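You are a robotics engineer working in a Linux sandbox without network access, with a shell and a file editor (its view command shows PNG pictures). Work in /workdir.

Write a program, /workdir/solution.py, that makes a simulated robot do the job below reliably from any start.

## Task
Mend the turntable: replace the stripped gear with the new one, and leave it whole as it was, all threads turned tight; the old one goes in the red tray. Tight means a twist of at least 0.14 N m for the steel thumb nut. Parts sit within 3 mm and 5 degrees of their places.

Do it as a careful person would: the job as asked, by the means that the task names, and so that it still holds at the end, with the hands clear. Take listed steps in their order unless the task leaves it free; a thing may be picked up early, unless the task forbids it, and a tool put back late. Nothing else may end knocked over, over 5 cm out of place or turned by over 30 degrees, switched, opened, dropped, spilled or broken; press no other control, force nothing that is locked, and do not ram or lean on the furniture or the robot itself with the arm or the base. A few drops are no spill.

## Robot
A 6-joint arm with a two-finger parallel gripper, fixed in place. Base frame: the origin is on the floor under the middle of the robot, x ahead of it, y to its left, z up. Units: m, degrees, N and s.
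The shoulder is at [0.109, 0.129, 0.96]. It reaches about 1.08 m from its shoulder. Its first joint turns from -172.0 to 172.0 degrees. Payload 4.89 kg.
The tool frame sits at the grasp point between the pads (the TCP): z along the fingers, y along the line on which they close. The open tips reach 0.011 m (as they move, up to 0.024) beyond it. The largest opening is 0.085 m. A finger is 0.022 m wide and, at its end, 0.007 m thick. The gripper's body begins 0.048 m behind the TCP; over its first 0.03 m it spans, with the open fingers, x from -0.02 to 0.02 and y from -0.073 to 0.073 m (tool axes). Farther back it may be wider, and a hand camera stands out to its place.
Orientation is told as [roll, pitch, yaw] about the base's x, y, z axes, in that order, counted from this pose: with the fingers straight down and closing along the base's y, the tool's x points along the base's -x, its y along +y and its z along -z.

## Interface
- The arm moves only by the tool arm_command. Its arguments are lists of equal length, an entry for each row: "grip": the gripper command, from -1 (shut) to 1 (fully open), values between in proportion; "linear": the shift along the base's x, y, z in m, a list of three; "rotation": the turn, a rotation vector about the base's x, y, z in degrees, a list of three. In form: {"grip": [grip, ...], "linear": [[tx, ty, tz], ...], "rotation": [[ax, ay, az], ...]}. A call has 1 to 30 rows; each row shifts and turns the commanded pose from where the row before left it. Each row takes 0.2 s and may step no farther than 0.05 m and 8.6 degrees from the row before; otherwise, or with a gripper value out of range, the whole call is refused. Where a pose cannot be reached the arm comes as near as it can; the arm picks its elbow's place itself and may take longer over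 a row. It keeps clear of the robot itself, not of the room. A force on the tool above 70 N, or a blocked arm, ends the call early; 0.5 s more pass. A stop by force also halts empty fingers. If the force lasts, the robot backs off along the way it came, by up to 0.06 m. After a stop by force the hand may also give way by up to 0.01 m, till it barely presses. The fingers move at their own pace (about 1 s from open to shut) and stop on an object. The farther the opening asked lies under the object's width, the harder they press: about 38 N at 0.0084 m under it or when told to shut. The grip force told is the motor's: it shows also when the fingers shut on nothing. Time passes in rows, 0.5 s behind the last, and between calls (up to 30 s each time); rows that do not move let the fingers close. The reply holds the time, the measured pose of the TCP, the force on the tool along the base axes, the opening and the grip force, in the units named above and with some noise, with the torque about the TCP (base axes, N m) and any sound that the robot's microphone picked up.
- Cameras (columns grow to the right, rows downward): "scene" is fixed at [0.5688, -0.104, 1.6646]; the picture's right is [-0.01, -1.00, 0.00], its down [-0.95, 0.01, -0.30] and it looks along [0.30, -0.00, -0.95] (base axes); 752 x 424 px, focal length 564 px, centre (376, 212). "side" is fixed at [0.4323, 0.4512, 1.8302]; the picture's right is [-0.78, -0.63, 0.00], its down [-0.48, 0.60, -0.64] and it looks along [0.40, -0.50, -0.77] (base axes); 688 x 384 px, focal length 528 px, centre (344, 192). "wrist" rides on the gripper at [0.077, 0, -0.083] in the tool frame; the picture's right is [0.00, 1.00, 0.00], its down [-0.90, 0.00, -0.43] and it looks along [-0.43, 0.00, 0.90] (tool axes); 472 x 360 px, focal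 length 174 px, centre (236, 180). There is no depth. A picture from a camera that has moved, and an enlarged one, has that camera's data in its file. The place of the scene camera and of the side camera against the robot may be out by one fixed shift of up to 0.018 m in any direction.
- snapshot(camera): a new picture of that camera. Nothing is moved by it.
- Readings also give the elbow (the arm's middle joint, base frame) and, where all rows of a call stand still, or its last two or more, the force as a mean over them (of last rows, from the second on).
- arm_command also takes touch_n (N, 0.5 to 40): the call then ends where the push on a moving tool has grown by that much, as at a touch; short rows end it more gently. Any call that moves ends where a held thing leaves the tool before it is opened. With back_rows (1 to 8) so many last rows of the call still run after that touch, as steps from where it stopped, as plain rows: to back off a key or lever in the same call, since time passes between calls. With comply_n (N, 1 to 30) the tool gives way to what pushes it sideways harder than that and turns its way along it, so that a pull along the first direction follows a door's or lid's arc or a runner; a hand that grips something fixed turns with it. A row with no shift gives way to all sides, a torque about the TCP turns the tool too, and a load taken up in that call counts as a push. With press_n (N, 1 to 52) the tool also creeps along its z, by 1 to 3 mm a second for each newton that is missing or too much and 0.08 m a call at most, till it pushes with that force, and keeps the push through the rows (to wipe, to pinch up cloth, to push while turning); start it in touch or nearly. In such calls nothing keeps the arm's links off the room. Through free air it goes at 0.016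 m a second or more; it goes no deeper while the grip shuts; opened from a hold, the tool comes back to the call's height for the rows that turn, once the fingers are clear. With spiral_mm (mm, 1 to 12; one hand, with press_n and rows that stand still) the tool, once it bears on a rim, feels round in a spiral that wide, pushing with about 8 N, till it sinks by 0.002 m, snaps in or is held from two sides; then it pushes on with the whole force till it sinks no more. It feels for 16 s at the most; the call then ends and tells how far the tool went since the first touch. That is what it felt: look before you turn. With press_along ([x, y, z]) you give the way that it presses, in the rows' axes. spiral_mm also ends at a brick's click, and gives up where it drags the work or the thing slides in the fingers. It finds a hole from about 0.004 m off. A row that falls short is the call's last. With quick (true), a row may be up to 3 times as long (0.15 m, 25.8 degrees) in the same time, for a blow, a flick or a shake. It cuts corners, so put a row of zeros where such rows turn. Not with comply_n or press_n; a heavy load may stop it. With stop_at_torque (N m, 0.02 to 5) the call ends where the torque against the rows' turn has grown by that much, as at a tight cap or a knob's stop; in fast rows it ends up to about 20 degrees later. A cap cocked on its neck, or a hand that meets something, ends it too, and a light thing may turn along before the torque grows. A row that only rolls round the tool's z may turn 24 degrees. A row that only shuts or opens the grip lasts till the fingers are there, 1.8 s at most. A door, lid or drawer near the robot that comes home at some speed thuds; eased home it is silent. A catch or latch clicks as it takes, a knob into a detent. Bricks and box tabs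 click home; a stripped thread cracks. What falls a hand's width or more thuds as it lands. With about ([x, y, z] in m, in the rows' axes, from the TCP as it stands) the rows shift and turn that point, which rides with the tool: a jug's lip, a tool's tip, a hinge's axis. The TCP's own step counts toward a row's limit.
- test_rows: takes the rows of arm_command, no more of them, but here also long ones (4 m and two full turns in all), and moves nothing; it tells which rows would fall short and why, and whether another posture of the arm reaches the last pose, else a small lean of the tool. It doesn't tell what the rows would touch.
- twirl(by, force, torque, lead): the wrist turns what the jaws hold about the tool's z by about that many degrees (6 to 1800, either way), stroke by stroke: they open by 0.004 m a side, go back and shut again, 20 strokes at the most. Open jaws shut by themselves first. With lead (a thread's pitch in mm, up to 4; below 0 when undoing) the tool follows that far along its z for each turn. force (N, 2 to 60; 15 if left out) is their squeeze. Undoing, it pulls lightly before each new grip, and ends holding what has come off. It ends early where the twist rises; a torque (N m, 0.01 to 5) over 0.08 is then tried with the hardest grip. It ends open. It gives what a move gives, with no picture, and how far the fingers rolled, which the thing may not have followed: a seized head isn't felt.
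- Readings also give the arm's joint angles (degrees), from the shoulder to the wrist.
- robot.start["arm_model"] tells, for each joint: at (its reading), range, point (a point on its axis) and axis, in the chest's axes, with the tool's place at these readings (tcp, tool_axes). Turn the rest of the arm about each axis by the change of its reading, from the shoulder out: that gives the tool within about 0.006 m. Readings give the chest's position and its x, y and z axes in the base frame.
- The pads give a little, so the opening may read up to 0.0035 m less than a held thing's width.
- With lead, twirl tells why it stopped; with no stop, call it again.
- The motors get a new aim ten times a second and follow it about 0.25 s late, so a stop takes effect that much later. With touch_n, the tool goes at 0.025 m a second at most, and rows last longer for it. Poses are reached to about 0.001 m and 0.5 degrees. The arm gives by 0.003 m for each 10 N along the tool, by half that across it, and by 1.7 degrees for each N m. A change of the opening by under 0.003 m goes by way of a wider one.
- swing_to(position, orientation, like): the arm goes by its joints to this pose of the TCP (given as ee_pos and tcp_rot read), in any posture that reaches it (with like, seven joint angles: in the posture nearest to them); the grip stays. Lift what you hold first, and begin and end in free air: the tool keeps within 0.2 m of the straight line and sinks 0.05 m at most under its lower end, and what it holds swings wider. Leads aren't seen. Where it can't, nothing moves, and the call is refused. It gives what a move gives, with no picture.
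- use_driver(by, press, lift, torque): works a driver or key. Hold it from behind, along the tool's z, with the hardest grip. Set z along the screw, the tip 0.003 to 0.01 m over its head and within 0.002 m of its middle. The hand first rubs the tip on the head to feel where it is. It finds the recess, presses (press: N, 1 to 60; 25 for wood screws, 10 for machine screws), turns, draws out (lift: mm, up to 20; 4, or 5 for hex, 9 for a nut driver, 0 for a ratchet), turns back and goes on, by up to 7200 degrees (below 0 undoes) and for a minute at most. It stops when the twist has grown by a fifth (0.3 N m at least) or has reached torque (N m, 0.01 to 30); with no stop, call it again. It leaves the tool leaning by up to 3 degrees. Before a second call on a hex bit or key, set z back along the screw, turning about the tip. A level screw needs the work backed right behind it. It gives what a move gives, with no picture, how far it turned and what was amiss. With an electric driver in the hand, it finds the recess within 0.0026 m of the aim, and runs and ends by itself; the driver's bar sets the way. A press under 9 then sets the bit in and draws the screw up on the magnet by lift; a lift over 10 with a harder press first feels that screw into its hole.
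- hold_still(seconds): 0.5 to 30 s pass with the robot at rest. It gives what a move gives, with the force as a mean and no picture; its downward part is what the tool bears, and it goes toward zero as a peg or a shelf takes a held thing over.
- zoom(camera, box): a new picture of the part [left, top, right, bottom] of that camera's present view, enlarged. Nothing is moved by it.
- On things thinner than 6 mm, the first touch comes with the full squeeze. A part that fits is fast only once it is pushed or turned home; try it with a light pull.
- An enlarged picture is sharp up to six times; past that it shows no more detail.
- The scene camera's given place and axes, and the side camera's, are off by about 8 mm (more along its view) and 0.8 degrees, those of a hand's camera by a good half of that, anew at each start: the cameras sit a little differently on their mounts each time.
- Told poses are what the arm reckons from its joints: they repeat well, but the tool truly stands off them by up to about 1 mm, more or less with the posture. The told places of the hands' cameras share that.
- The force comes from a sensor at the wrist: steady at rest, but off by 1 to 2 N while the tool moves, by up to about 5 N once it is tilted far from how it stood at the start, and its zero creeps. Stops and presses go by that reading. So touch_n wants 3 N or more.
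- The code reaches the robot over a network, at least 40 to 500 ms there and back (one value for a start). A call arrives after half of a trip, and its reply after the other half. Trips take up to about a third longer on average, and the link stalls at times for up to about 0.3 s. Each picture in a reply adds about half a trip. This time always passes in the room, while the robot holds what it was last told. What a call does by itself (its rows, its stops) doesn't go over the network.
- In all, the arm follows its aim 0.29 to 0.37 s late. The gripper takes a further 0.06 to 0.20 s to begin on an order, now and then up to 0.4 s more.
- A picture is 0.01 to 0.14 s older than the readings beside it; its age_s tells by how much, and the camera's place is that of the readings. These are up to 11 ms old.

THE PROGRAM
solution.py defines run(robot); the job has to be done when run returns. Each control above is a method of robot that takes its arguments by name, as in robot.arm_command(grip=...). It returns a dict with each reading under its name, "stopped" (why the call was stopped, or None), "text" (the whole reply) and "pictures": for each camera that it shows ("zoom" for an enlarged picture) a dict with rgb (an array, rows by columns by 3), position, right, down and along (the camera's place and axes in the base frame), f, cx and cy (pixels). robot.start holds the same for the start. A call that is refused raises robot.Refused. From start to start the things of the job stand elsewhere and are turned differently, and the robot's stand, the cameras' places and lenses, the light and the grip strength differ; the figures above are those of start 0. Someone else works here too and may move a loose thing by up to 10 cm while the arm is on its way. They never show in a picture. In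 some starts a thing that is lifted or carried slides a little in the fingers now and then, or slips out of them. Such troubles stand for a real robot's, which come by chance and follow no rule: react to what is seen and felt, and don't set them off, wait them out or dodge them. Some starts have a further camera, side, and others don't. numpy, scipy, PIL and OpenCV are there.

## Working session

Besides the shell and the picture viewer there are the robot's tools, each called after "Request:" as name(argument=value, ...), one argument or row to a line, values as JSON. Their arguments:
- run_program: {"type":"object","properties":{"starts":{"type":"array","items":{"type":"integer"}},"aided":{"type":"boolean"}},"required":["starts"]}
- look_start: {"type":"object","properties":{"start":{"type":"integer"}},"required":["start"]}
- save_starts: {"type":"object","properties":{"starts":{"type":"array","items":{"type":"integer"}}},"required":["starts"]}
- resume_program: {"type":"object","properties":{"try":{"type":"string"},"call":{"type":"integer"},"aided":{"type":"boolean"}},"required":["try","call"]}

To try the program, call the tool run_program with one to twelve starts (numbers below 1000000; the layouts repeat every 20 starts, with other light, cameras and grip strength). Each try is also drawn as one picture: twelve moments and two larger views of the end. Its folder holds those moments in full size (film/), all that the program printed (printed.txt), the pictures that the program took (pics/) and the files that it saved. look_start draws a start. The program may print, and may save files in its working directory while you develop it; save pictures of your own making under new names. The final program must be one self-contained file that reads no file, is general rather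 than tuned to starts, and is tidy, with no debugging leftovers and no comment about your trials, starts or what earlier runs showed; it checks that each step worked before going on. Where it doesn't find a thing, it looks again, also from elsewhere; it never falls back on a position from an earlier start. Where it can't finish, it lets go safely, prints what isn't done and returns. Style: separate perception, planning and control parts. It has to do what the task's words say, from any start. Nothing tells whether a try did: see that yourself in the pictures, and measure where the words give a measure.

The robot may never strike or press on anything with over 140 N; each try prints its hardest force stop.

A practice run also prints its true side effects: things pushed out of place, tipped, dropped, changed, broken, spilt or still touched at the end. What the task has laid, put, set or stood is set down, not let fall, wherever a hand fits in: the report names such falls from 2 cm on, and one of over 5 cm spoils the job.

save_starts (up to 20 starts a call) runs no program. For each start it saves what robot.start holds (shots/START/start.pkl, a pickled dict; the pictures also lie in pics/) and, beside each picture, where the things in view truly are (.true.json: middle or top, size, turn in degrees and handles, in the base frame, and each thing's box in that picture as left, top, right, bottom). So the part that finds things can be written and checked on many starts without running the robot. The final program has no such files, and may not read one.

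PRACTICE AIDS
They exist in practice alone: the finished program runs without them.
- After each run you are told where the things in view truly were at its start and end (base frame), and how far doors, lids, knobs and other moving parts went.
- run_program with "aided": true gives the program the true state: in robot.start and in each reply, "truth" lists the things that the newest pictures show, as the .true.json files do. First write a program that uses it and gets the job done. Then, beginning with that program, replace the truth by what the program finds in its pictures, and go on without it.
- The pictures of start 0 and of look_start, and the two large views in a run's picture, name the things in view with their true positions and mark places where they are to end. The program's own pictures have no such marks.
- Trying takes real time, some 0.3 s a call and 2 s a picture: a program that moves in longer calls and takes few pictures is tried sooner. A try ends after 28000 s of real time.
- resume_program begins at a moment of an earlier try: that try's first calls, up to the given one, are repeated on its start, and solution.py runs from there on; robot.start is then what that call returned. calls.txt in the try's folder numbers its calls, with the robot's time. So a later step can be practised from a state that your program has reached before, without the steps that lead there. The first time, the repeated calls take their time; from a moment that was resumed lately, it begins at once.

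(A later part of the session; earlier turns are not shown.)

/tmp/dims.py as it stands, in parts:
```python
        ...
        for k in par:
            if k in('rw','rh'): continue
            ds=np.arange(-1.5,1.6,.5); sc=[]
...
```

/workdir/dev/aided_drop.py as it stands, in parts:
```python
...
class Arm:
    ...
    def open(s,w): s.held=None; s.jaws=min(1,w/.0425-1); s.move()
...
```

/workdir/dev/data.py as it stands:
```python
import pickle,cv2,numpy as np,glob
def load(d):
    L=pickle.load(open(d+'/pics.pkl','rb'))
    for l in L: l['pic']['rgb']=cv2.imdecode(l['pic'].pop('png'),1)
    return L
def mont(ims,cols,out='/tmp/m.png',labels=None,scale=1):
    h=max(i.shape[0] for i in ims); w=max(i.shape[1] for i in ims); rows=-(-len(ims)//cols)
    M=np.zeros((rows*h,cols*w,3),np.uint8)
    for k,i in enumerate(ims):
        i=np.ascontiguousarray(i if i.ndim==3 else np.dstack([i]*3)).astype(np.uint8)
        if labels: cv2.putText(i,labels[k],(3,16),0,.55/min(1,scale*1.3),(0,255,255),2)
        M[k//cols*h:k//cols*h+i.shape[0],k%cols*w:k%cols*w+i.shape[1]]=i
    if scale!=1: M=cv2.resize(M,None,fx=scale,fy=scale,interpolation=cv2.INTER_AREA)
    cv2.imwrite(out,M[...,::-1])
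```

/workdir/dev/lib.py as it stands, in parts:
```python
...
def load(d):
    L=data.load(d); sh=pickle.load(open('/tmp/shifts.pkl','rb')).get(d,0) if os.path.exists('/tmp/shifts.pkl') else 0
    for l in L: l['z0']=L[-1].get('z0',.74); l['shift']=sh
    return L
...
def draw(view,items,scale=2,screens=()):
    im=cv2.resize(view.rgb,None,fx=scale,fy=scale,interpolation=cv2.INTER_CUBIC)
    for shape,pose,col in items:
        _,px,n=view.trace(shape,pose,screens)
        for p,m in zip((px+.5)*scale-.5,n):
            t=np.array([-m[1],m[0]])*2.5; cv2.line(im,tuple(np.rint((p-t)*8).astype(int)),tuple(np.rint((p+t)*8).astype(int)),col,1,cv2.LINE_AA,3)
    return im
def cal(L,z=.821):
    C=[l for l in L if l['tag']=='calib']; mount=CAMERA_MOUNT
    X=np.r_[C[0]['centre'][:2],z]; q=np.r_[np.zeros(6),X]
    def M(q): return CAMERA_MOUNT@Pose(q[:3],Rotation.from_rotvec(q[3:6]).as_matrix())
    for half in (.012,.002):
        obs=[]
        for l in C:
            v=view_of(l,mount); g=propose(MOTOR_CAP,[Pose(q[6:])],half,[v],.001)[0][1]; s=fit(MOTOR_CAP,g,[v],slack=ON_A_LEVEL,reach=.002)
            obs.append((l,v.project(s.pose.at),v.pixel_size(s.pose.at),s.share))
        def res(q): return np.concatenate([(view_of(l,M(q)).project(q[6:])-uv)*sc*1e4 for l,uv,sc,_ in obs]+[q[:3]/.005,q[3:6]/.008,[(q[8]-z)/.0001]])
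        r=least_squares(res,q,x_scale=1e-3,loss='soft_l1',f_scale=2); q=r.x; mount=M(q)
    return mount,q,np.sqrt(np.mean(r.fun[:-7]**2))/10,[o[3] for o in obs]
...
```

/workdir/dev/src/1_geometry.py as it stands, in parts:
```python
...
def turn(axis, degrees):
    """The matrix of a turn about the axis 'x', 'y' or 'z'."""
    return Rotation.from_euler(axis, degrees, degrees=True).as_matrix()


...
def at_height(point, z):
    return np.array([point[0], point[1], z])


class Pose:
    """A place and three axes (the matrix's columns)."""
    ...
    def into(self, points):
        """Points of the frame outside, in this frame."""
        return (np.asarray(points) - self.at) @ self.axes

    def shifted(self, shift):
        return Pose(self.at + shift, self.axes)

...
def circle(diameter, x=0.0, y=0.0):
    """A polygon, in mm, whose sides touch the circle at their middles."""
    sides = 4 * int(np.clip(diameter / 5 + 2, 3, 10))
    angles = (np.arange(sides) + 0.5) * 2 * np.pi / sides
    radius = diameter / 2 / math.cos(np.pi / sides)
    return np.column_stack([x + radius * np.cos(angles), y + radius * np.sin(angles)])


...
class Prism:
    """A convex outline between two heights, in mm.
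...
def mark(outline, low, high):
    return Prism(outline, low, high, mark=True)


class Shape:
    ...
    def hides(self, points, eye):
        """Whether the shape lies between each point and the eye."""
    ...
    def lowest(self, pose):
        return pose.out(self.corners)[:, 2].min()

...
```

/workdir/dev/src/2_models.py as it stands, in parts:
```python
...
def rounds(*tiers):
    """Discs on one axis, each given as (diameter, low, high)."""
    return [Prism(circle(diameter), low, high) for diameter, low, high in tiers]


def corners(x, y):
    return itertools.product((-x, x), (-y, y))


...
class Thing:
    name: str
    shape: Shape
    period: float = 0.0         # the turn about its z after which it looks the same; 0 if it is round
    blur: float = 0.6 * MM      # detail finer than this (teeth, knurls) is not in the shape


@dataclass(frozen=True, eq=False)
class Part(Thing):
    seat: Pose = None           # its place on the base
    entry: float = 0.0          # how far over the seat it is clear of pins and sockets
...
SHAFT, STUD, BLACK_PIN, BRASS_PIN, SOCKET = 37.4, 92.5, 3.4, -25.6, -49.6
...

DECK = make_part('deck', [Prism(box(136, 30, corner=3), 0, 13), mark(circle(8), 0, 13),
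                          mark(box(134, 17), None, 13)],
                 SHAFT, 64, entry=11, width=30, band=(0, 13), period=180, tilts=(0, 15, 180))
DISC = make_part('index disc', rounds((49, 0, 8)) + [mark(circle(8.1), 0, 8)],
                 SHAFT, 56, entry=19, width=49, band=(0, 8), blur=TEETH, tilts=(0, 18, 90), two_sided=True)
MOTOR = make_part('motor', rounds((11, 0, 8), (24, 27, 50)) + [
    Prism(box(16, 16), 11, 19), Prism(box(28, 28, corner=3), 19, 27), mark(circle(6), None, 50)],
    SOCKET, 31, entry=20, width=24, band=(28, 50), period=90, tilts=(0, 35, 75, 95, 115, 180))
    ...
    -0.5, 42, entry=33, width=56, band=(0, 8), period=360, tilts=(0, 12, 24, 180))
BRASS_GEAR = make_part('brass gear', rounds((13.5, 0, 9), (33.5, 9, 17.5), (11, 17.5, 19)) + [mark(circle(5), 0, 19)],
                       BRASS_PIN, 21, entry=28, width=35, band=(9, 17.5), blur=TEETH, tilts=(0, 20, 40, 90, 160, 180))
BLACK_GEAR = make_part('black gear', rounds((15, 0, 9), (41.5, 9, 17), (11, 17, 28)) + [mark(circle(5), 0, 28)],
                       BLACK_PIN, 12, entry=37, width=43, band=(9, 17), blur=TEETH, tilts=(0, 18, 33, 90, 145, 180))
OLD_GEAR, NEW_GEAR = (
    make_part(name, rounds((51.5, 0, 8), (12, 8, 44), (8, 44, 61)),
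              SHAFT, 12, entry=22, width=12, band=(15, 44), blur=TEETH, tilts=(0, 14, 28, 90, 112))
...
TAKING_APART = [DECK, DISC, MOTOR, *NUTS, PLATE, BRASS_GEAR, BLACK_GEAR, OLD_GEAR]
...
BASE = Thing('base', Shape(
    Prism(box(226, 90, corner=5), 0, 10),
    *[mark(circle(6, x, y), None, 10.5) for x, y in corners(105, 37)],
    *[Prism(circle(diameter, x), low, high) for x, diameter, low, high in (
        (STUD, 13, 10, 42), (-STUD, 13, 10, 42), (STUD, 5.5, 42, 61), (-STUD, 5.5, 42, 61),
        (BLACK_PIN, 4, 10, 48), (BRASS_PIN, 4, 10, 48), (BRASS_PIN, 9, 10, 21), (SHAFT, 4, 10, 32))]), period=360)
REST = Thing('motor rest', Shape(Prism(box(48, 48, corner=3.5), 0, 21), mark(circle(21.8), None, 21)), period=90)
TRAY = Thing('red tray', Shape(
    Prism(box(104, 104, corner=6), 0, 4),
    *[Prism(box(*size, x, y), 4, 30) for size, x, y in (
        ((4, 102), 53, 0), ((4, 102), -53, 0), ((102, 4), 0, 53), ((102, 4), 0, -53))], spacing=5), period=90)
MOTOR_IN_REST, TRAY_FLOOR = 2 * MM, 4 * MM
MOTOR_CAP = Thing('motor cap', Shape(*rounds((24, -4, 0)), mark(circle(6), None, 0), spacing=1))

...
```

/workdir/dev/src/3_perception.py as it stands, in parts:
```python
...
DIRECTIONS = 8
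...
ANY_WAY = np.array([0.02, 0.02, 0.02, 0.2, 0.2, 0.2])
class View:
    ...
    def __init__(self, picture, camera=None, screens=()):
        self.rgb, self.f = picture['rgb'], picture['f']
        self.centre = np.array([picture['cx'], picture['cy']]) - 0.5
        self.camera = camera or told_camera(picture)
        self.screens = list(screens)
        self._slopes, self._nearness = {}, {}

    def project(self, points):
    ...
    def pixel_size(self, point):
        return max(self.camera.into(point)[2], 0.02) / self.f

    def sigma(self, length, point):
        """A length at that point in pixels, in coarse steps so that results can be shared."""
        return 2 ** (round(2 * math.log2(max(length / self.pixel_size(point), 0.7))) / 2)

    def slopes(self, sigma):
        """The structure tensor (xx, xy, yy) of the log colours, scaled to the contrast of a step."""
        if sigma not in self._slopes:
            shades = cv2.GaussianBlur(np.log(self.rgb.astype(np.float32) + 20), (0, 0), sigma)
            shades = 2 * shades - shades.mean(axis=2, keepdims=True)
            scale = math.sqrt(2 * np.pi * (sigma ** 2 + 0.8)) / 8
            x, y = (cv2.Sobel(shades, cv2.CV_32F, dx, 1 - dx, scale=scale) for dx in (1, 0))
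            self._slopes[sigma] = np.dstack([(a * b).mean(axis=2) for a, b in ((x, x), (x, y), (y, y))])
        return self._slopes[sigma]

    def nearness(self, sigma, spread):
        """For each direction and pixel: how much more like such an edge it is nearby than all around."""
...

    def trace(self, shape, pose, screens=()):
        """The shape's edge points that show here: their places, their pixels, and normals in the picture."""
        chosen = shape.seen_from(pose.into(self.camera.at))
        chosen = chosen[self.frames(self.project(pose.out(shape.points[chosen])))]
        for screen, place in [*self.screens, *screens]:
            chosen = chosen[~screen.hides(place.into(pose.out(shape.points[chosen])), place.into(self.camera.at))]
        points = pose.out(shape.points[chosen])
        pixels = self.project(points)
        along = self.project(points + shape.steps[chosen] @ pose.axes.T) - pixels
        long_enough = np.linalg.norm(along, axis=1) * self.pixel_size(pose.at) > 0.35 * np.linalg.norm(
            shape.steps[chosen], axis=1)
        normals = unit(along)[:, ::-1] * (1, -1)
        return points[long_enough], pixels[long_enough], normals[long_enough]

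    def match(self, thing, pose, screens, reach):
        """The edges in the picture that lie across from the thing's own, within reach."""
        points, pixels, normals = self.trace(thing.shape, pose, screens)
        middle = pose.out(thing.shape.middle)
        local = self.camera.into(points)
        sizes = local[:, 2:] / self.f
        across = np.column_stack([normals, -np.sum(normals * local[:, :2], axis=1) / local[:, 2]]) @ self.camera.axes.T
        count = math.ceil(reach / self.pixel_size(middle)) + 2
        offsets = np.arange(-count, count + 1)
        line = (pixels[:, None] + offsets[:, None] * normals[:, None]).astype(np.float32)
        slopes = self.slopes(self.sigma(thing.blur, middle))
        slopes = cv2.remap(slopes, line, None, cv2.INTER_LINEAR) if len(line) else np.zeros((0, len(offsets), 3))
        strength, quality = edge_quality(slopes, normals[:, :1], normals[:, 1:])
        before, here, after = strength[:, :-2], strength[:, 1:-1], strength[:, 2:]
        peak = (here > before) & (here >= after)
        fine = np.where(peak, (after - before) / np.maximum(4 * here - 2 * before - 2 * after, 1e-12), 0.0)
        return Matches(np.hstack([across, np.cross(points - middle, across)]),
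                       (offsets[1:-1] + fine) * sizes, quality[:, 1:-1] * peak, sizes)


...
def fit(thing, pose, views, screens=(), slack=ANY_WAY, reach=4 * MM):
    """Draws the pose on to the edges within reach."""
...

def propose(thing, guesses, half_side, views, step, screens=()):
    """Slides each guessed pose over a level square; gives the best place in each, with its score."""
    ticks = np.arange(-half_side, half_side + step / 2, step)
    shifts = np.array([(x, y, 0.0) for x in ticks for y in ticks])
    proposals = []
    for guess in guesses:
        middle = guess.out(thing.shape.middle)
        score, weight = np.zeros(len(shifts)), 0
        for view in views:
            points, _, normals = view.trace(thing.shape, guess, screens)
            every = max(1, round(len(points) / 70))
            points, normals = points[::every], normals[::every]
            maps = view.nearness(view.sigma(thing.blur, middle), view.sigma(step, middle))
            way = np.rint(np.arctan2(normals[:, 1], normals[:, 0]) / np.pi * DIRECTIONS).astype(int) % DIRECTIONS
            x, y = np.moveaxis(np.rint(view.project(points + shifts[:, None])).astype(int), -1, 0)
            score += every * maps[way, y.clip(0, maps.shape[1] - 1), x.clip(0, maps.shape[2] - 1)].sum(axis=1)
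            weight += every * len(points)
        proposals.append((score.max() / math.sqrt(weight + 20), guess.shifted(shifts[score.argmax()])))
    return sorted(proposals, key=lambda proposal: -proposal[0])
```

View /tmp/m.png

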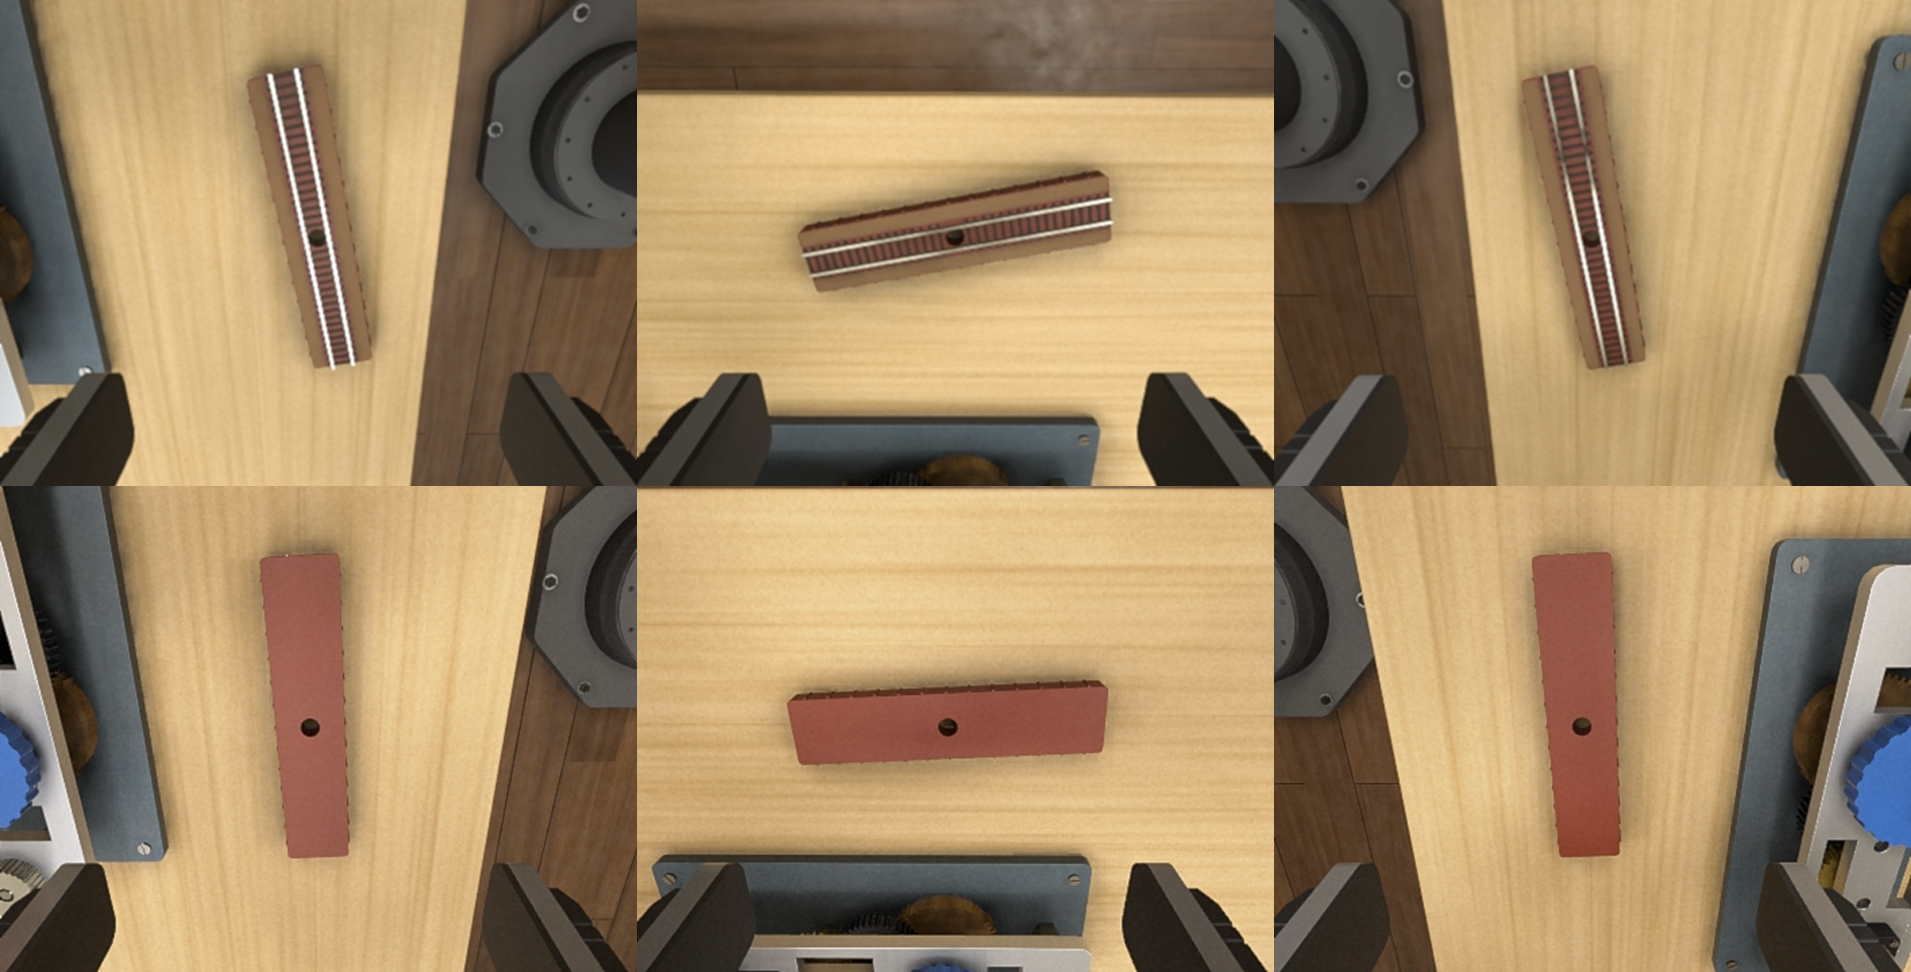

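```bash
cd /workdir && export OMP_NUM_THREADS=1 && python3 - <<'EOF'
s=open('/tmp/dims.py').read()
a=s.index("'deck':"); b=s.index("'disc':")
s=s[:a]+"""'deck':(('deck',),dict(l=136,w=30,h=11,b=8.2,bh=10,iw=16.5,ih=11,ry=5.3,rt=1.5,rh=14),lambda l,w,h,b,bh,iw,ih,ry,rt,rh:[Prism(box(l,w,corner=3),0,h),mark(circle(b),0,bh),mark(box(134,iw),None,ih),mark(box(135,rt,0,ry),None,rh),mark(box(135,rt,0,-ry),None,rh)]),\n"""+s[b:]
s=s.replace("if k in('rw','rh'): continue","pass")
open('/tmp/dims.py','w').write(s)
EOF
timeout 500 python3 /tmp/dims.py deck
```

```text
deck 0 64 {'l': 136.0, 'w': 30.0, 'h': 11.0, 'b': 8.2, 'bh': 10.0, 'iw': 16.5, 'ih': 11.0, 'ry': 5.3, 'rt': 1.5, 'rh': 14.0} share [0.58 0.65 0.78 0.85] err [-0.09  0.27] [0.35 0.44]
deck 3 64 {'l': 136.4, 'w': 30.4, 'h': 10.3, 'b': 5.2, 'bh': 7.0, 'iw': 16.7, 'ih': 11.7, 'ry': 5.0, 'rt': 1.3, 'rh': 14.8} share [0.62 0.66 0.82 0.89] err [-0.07  0.13] [0.36 0.28]
```

```bash
cd /workdir && python3 - <<'EOF'
s=open('dev/src/2_models.py').read()
def rep(a,b):
    global s
    assert a in s,a
    s=s.replace(a,b)
rep("""[Prism(box(136, 30, corner=3), 0, 13), mark(circle(8), 0, 13),
                          mark(box(134, 17), None, 13)],
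                 SHAFT, 64, entry=11, width=30, band=(0, 13), period=180, tilts=(0, 15, 180))""",
"""[Prism(box(136, 30, corner=3), 0, 10.5), mark(circle(8.2), 0, 10),
                          mark(box(134, 16.6), None, 11.5), *[mark(box(135, 1.4, 0, y), None, 14) for y in (-5, 5)]],
                 SHAFT, 64, entry=11, width=30, band=(0, 11), period=180, tilts=(0, 14, 28, 180))""")
rep("rounds((11, 0, 8), (24, 27, 50))","rounds((11, 0, 8), (23.5, 27, 50))")
rep("box(28, 28, corner=3), 19","box(28, 28, corner=3.5), 19")
rep("rounds((13.5, 0, 9), (33.5, 9, 17.5), (11, 17.5, 19)) + [mark(circle(5), 0, 19)]","rounds((15, 0, 10), (36.3, 10, 18), (11, 18, 19)) + [mark(circle(5), 0, 19)]")
rep("band=(9, 17.5)","band=(10, 18)")
rep("rounds((15, 0, 9), (41.5, 9, 17), (11, 17, 28))","rounds((15, 0, 9.5), (45, 9.5, 17), (12, 17, 28))")
rep("rounds((51.5, 0, 8), (12, 8, 44), (8, 44, 61))","rounds((54, 0, 8), (12, 8, 43), (8, 43, 60))")
rep("Prism(box(226, 90, corner=5), 0, 10),","Prism(box(226, 90, corner=5), 0, 9.7),")
rep("None, 10.5) for x, y in corners(105, 37)","None, 10.3) for x, y in corners(104.4, 36.1)")
rep("(STUD, 13, 10, 42), (-STUD, 13, 10, 42), (STUD, 5.5, 42, 61), (-STUD, 5.5, 42, 61)","(STUD, 13.3, 9, 42), (-STUD, 13.3, 9, 42), (STUD, 5.2, 42, 60), (-STUD, 5.2, 42, 60)")
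rep("(BLACK_PIN, 4, 10, 48), (BRASS_PIN, 4, 10, 48), (BRASS_PIN, 9, 10, 21), (SHAFT, 4, 10, 32)","(BLACK_PIN, 4, 9, 48), (BRASS_PIN, 4, 9, 48), (BRASS_PIN, 9, 9, 21), (SHAFT, 4, 9, 32)")
rep("box(104, 104, corner=6)","box(103, 103, corner=6)")
rep("""Prism(box(*size, x, y), 4, 30) for size, x, y in (
        ((4, 102), 53, 0), ((4, 102), -53, 0), ((102, 4), 0, 53), ((102, 4), 0, -53))]""","""Prism(box(*size, x, y), 4, 29.5) for size, x, y in (
        ((3, 100), 53.5, 0), ((3, 100), -53.5, 0), ((100, 3), 0, 53.5), ((100, 3), 0, -53.5))]""")
rep("rounds((24, -4, 0))","rounds((23.5, -4, 0))")
open('dev/src/2_models.py','w').write(s)

s=open('dev/src/3_perception.py').read()
rep("""        self._slopes, self._nearness = {}, {}
""","""        self.heeded = np.ones(self.rgb.shape[:2], np.uint8)
        self._slopes, self._nearness = {}, {}
""")
rep("""    def slopes(self, sigma):""","""    def covered_by(self, screens):
        \"\"\"The mask of the pixels that show any of these shapes.\"\"\"
        height, width = self.rgb.shape[:2]
        pixels = np.mgrid[1.5:width:4, 1.5:height:4].T
        rays = np.dstack([(pixels - self.centre) / self.f, np.ones(pixels.shape[:2])])
        far = self.camera.out(2.0 * rays.reshape(-1, 3))
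        hidden = np.any([shape.hides(pose.into(far), pose.into(self.camera.at)) for shape, pose in screens], axis=0)
        mask = cv2.dilate(hidden.reshape(pixels.shape[:2]).astype(np.uint8), np.ones((3, 3)))
        return cv2.resize(mask, (width, height), interpolation=cv2.INTER_NEAREST) > 0

    def overlook(self, known):
        \"\"\"Leaves out the hand, and the edges that known things account for.\"\"\"
        self.heeded[self.covered_by(self.screens)] = 0
        for shape, pose in known:
            radius = max(2, round(1.8 * MM / self.pixel_size(pose.at)))
            for pixel in self.trace(shape, pose, known)[1]:
                cv2.circle(self.heeded, np.rint(pixel).astype(int), radius, 0, -1)
        self._slopes, self._nearness = {}, {}
        return self

    def slopes(self, sigma):""")
rep("""scale=scale) for dx in (1, 0))
""","""scale=scale) for dx in (1, 0))
""")
rep("""            self._slopes[sigma] = np.dstack([(a * b).mean(axis=2) for a, b in ((x, x), (x, y), (y, y))])""",
"""            self._slopes[sigma] = np.dstack([(a * b).mean(axis=2) * self.heeded for a, b in ((x, x), (x, y), (y, y))])""")
rep("""    def trace(self, shape, pose, screens=()):""","""    def trace(self, shape, pose, screens):""")
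rep("for screen, place in [*self.screens, *screens]:","for screen, place in screens:")
rep("self.trace(thing.shape, pose, screens)\n        middle","self.trace(thing.shape, pose, [*self.screens, *screens])\n        middle")
a=s.index("def propose(")
s=s[:a]+'''def grid(half_side, step, rises=(0.0,)):
    ticks = step * np.arange(-round(half_side / step), round(half_side / step) + 1)
    return np.array(list(itertools.product(ticks, ticks, rises)))


def slide(thing, guess, shifts, views, step):
    """Tries the guessed pose with each of the shifts: the best score, and its pose."""
    middle = guess.out(thing.shape.middle)
    score, weight = np.zeros(len(shifts)), 0
    for view in views:
        points, _, normals = view.trace(thing.shape, guess, ())
        every = max(1, round(len(points) / 60))
        points, normals = points[::every], normals[::every]
        maps = view.nearness(view.sigma(thing.blur, middle), view.sigma(step, middle))
        way = np.rint(np.arctan2(normals[:, 1], normals[:, 0]) / np.pi * DIRECTIONS).astype(int) % DIRECTIONS
        x, y, z = (view.camera.into(points).T.astype(np.float32)[:, None]
                   + (shifts @ view.camera.axes).T.astype(np.float32)[..., None])
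        column, row = ((view.f * side / z + float(centre) + 0.5).clip(0, size - 1).astype(np.int32)
                       for side, centre, size in zip((x, y), view.centre, maps.shape[:0:-1]))
        score += every * maps[way, row, column].sum(axis=1)
        weight += every * len(points)
    return score.max() / math.sqrt(weight + 20), guess.shifted(shifts[score.argmax()])


def attitudes(thing, tilts, step):
    """The ways that the thing can be turned with these tilts, about a step apart at its rim."""
    angle = math.degrees(1.5 * step / thing.shape.radius)
    for tilt in tilts:
        tilted = tilt % 180 != 0
        if thing.long:
            leans = [turn('y', tilt), turn('y', -tilt), turn('x', tilt), turn('x', -tilt)][:4 if tilted else 1]
            span, count = thing.period, thing.period / angle
        else:
            leans, span = [turn('y', tilt)], 360 if tilted else thing.period
            count = span / angle * (math.sin(math.radians(tilt)) if tilted else 1)
        for yaw, lean in itertools.product(np.linspace(0, span, max(1, round(count)), endpoint=False), leans):
            yield turn('z', yaw) @ lean


def search(thing, views, patches, tilts=(0,), screens=(), slack=ANY_WAY, step=3 * MM, tries=12):
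    """The likeliest sightings of a thing, best first.

    Each patch is (middle on the bench, half its side, the heights over it at which the thing may rest).
    """
    proposals = []
    for middle, half_side, rises in patches:
        shifts = grid(half_side, step, rises)
        for axes in attitudes(thing, tilts, step):
            origin = Pose(np.zeros(3), axes)
            guess = Pose(middle - at_height(origin.out(thing.shape.middle), thing.shape.lowest(origin)), axes)
            proposals.append(slide(thing, guess, shifts, views, step))
    chosen = []
    for _, pose in sorted(proposals, key=lambda proposal: -proposal[0]):
        alike = [other for other in chosen
                 if np.linalg.norm((other.at - pose.at) + (other.axes - pose.axes) @ thing.shape.middle) < 4 * step]
        if len(alike) < 4 and len(chosen) < tries:
            chosen.append(pose)
    sightings = [fit(thing, pose, views, screens, slack, 3 * step) for pose in chosen]
    return sorted(sightings, key=lambda sighting: -sighting.evidence)
'''
open('dev/src/3_perception.py','w').write(s)
s=open('dev/src/2_models.py').read()
rep("""are not in the shape""" if False else """is not in the shape
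""","""is not in the shape

    @property
    def long(self):
        return self.shape.size[0] > 2 * self.shape.size[1]
""")
open('dev/src/2_models.py','w').write(s)
s=open('dev/lib.py').read()
rep("g=propose(MOTOR_CAP,[Pose(q[6:])],half,[v],.001)[0][1]","g=slide(MOTOR_CAP,Pose(q[6:]),grid(half,.001),[v],.001)[1]")
rep("view.trace(shape,pose,screens)","view.trace(shape,pose,[*view.screens,*screens])")
open('dev/lib.py','w').write(s)
EOF
python3 -c "
exec(open('/workdir/dev/lib.py').read())
L=load(D14[0])
for i,l in enumerate(L[9:26]): print(l['tag'],round(l['pic']['f']),np.array(l['pos']),l['rot'],l['w'])
for p in TAKING_APART: print(p.name,len(list(attitudes(p,p.tilts,.005 if p.long else .003))),len(p.shape.points))
"; grep -h "FALL" runs/014_start41/log.txt | cut -c1-200 | head -4
```

```text
base 336 [ 0.69 -0.04  0.86] [-0.1, 0.2, -90.1] 0.0444
around deck 661 [ 0.69 -0.04  0.83] [0.2, -0.3, -90.1] 0.0444
wide fall deck 387 [ 0.64 -0.04  0.93] [0.0, 0.3, -89.7] 0.0851
wide fall deck 387 [ 0.64 -0.04  0.93] [0.0, 0.0, 0.1] 0.0851
wide fall deck 387 [ 0.64 -0.04  0.93] [0.0, 0.0, 90.1] 0.0851
close fall deck 353 [ 0.54 -0.05  0.88] [-0.1, 0.0, 90.0] 0.0851
close fall deck 353 [ 0.54 -0.05  0.88] [-0.1, -0.1, 0.1] 0.0851
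close fall deck 353 [ 0.54 -0.05  0.88] [-0.2, -0.1, -89.8] 0.0851
after deck 546 [0.69 0.13 0.88] [0.2, 0.2, -89.7] 0.0444
base 333 [ 0.69 -0.04  0.86] [-0.1, -0.1, -90.1] 0.0633
around disc 661 [ 0.69 -0.04  0.82] [-0.2, -0.2, -90.1] 0.0633
wide fall disc 387 [ 0.66 -0.04  0.93] [0.2, 0.4, -90.1] 0.0851
wide fall disc 387 [ 0.66 -0.04  0.93] [-0.3, -0.1, 0.1] 0.0851
wide fall disc 387 [ 0.66 -0.04  0.93] [-0.1, 0.0, 90.3] 0.0851
close fall disc 891 [ 0.59 -0.04  0.87] [-0.2, 0.0, 90.2] 0.0851
close fall disc 891 [ 0.59 -0.04  0.87] [-0.2, -0.1, 0.0] 0.0851
close fall disc 891 [ 0.59 -0.04  0.87] [0.0, 0.2, -90.1] 0.0851
deck 290 562
index disc 47 224
motor 152 480
thumb nut at the deck 25 168
thumb nut at the motor 25 168
bearing plate 910 740
brass gear 68 352
black gear 80 380
stripped gear 149 520
FALL deck 41 84 ([-153.0, -4.0, 7.0], 'foot', 0, 'yaw', -79.0, 'tilt', 0)
FALL disc 20 87 ([-99.0, -0.0, 4.0], 'foot', 0, 'yaw', -89.0, 'tilt', 0)
FALL motor 21 64 ([-68.0, -54.0, 14.0], 'foot', -2, 'yaw', -97.0, 'tilt', 96)
FALL nutA 93 29 ([-81.0, 1.0, 5.0], 'foot', 0, 'yaw', 97.0, 'tilt', 0)
```

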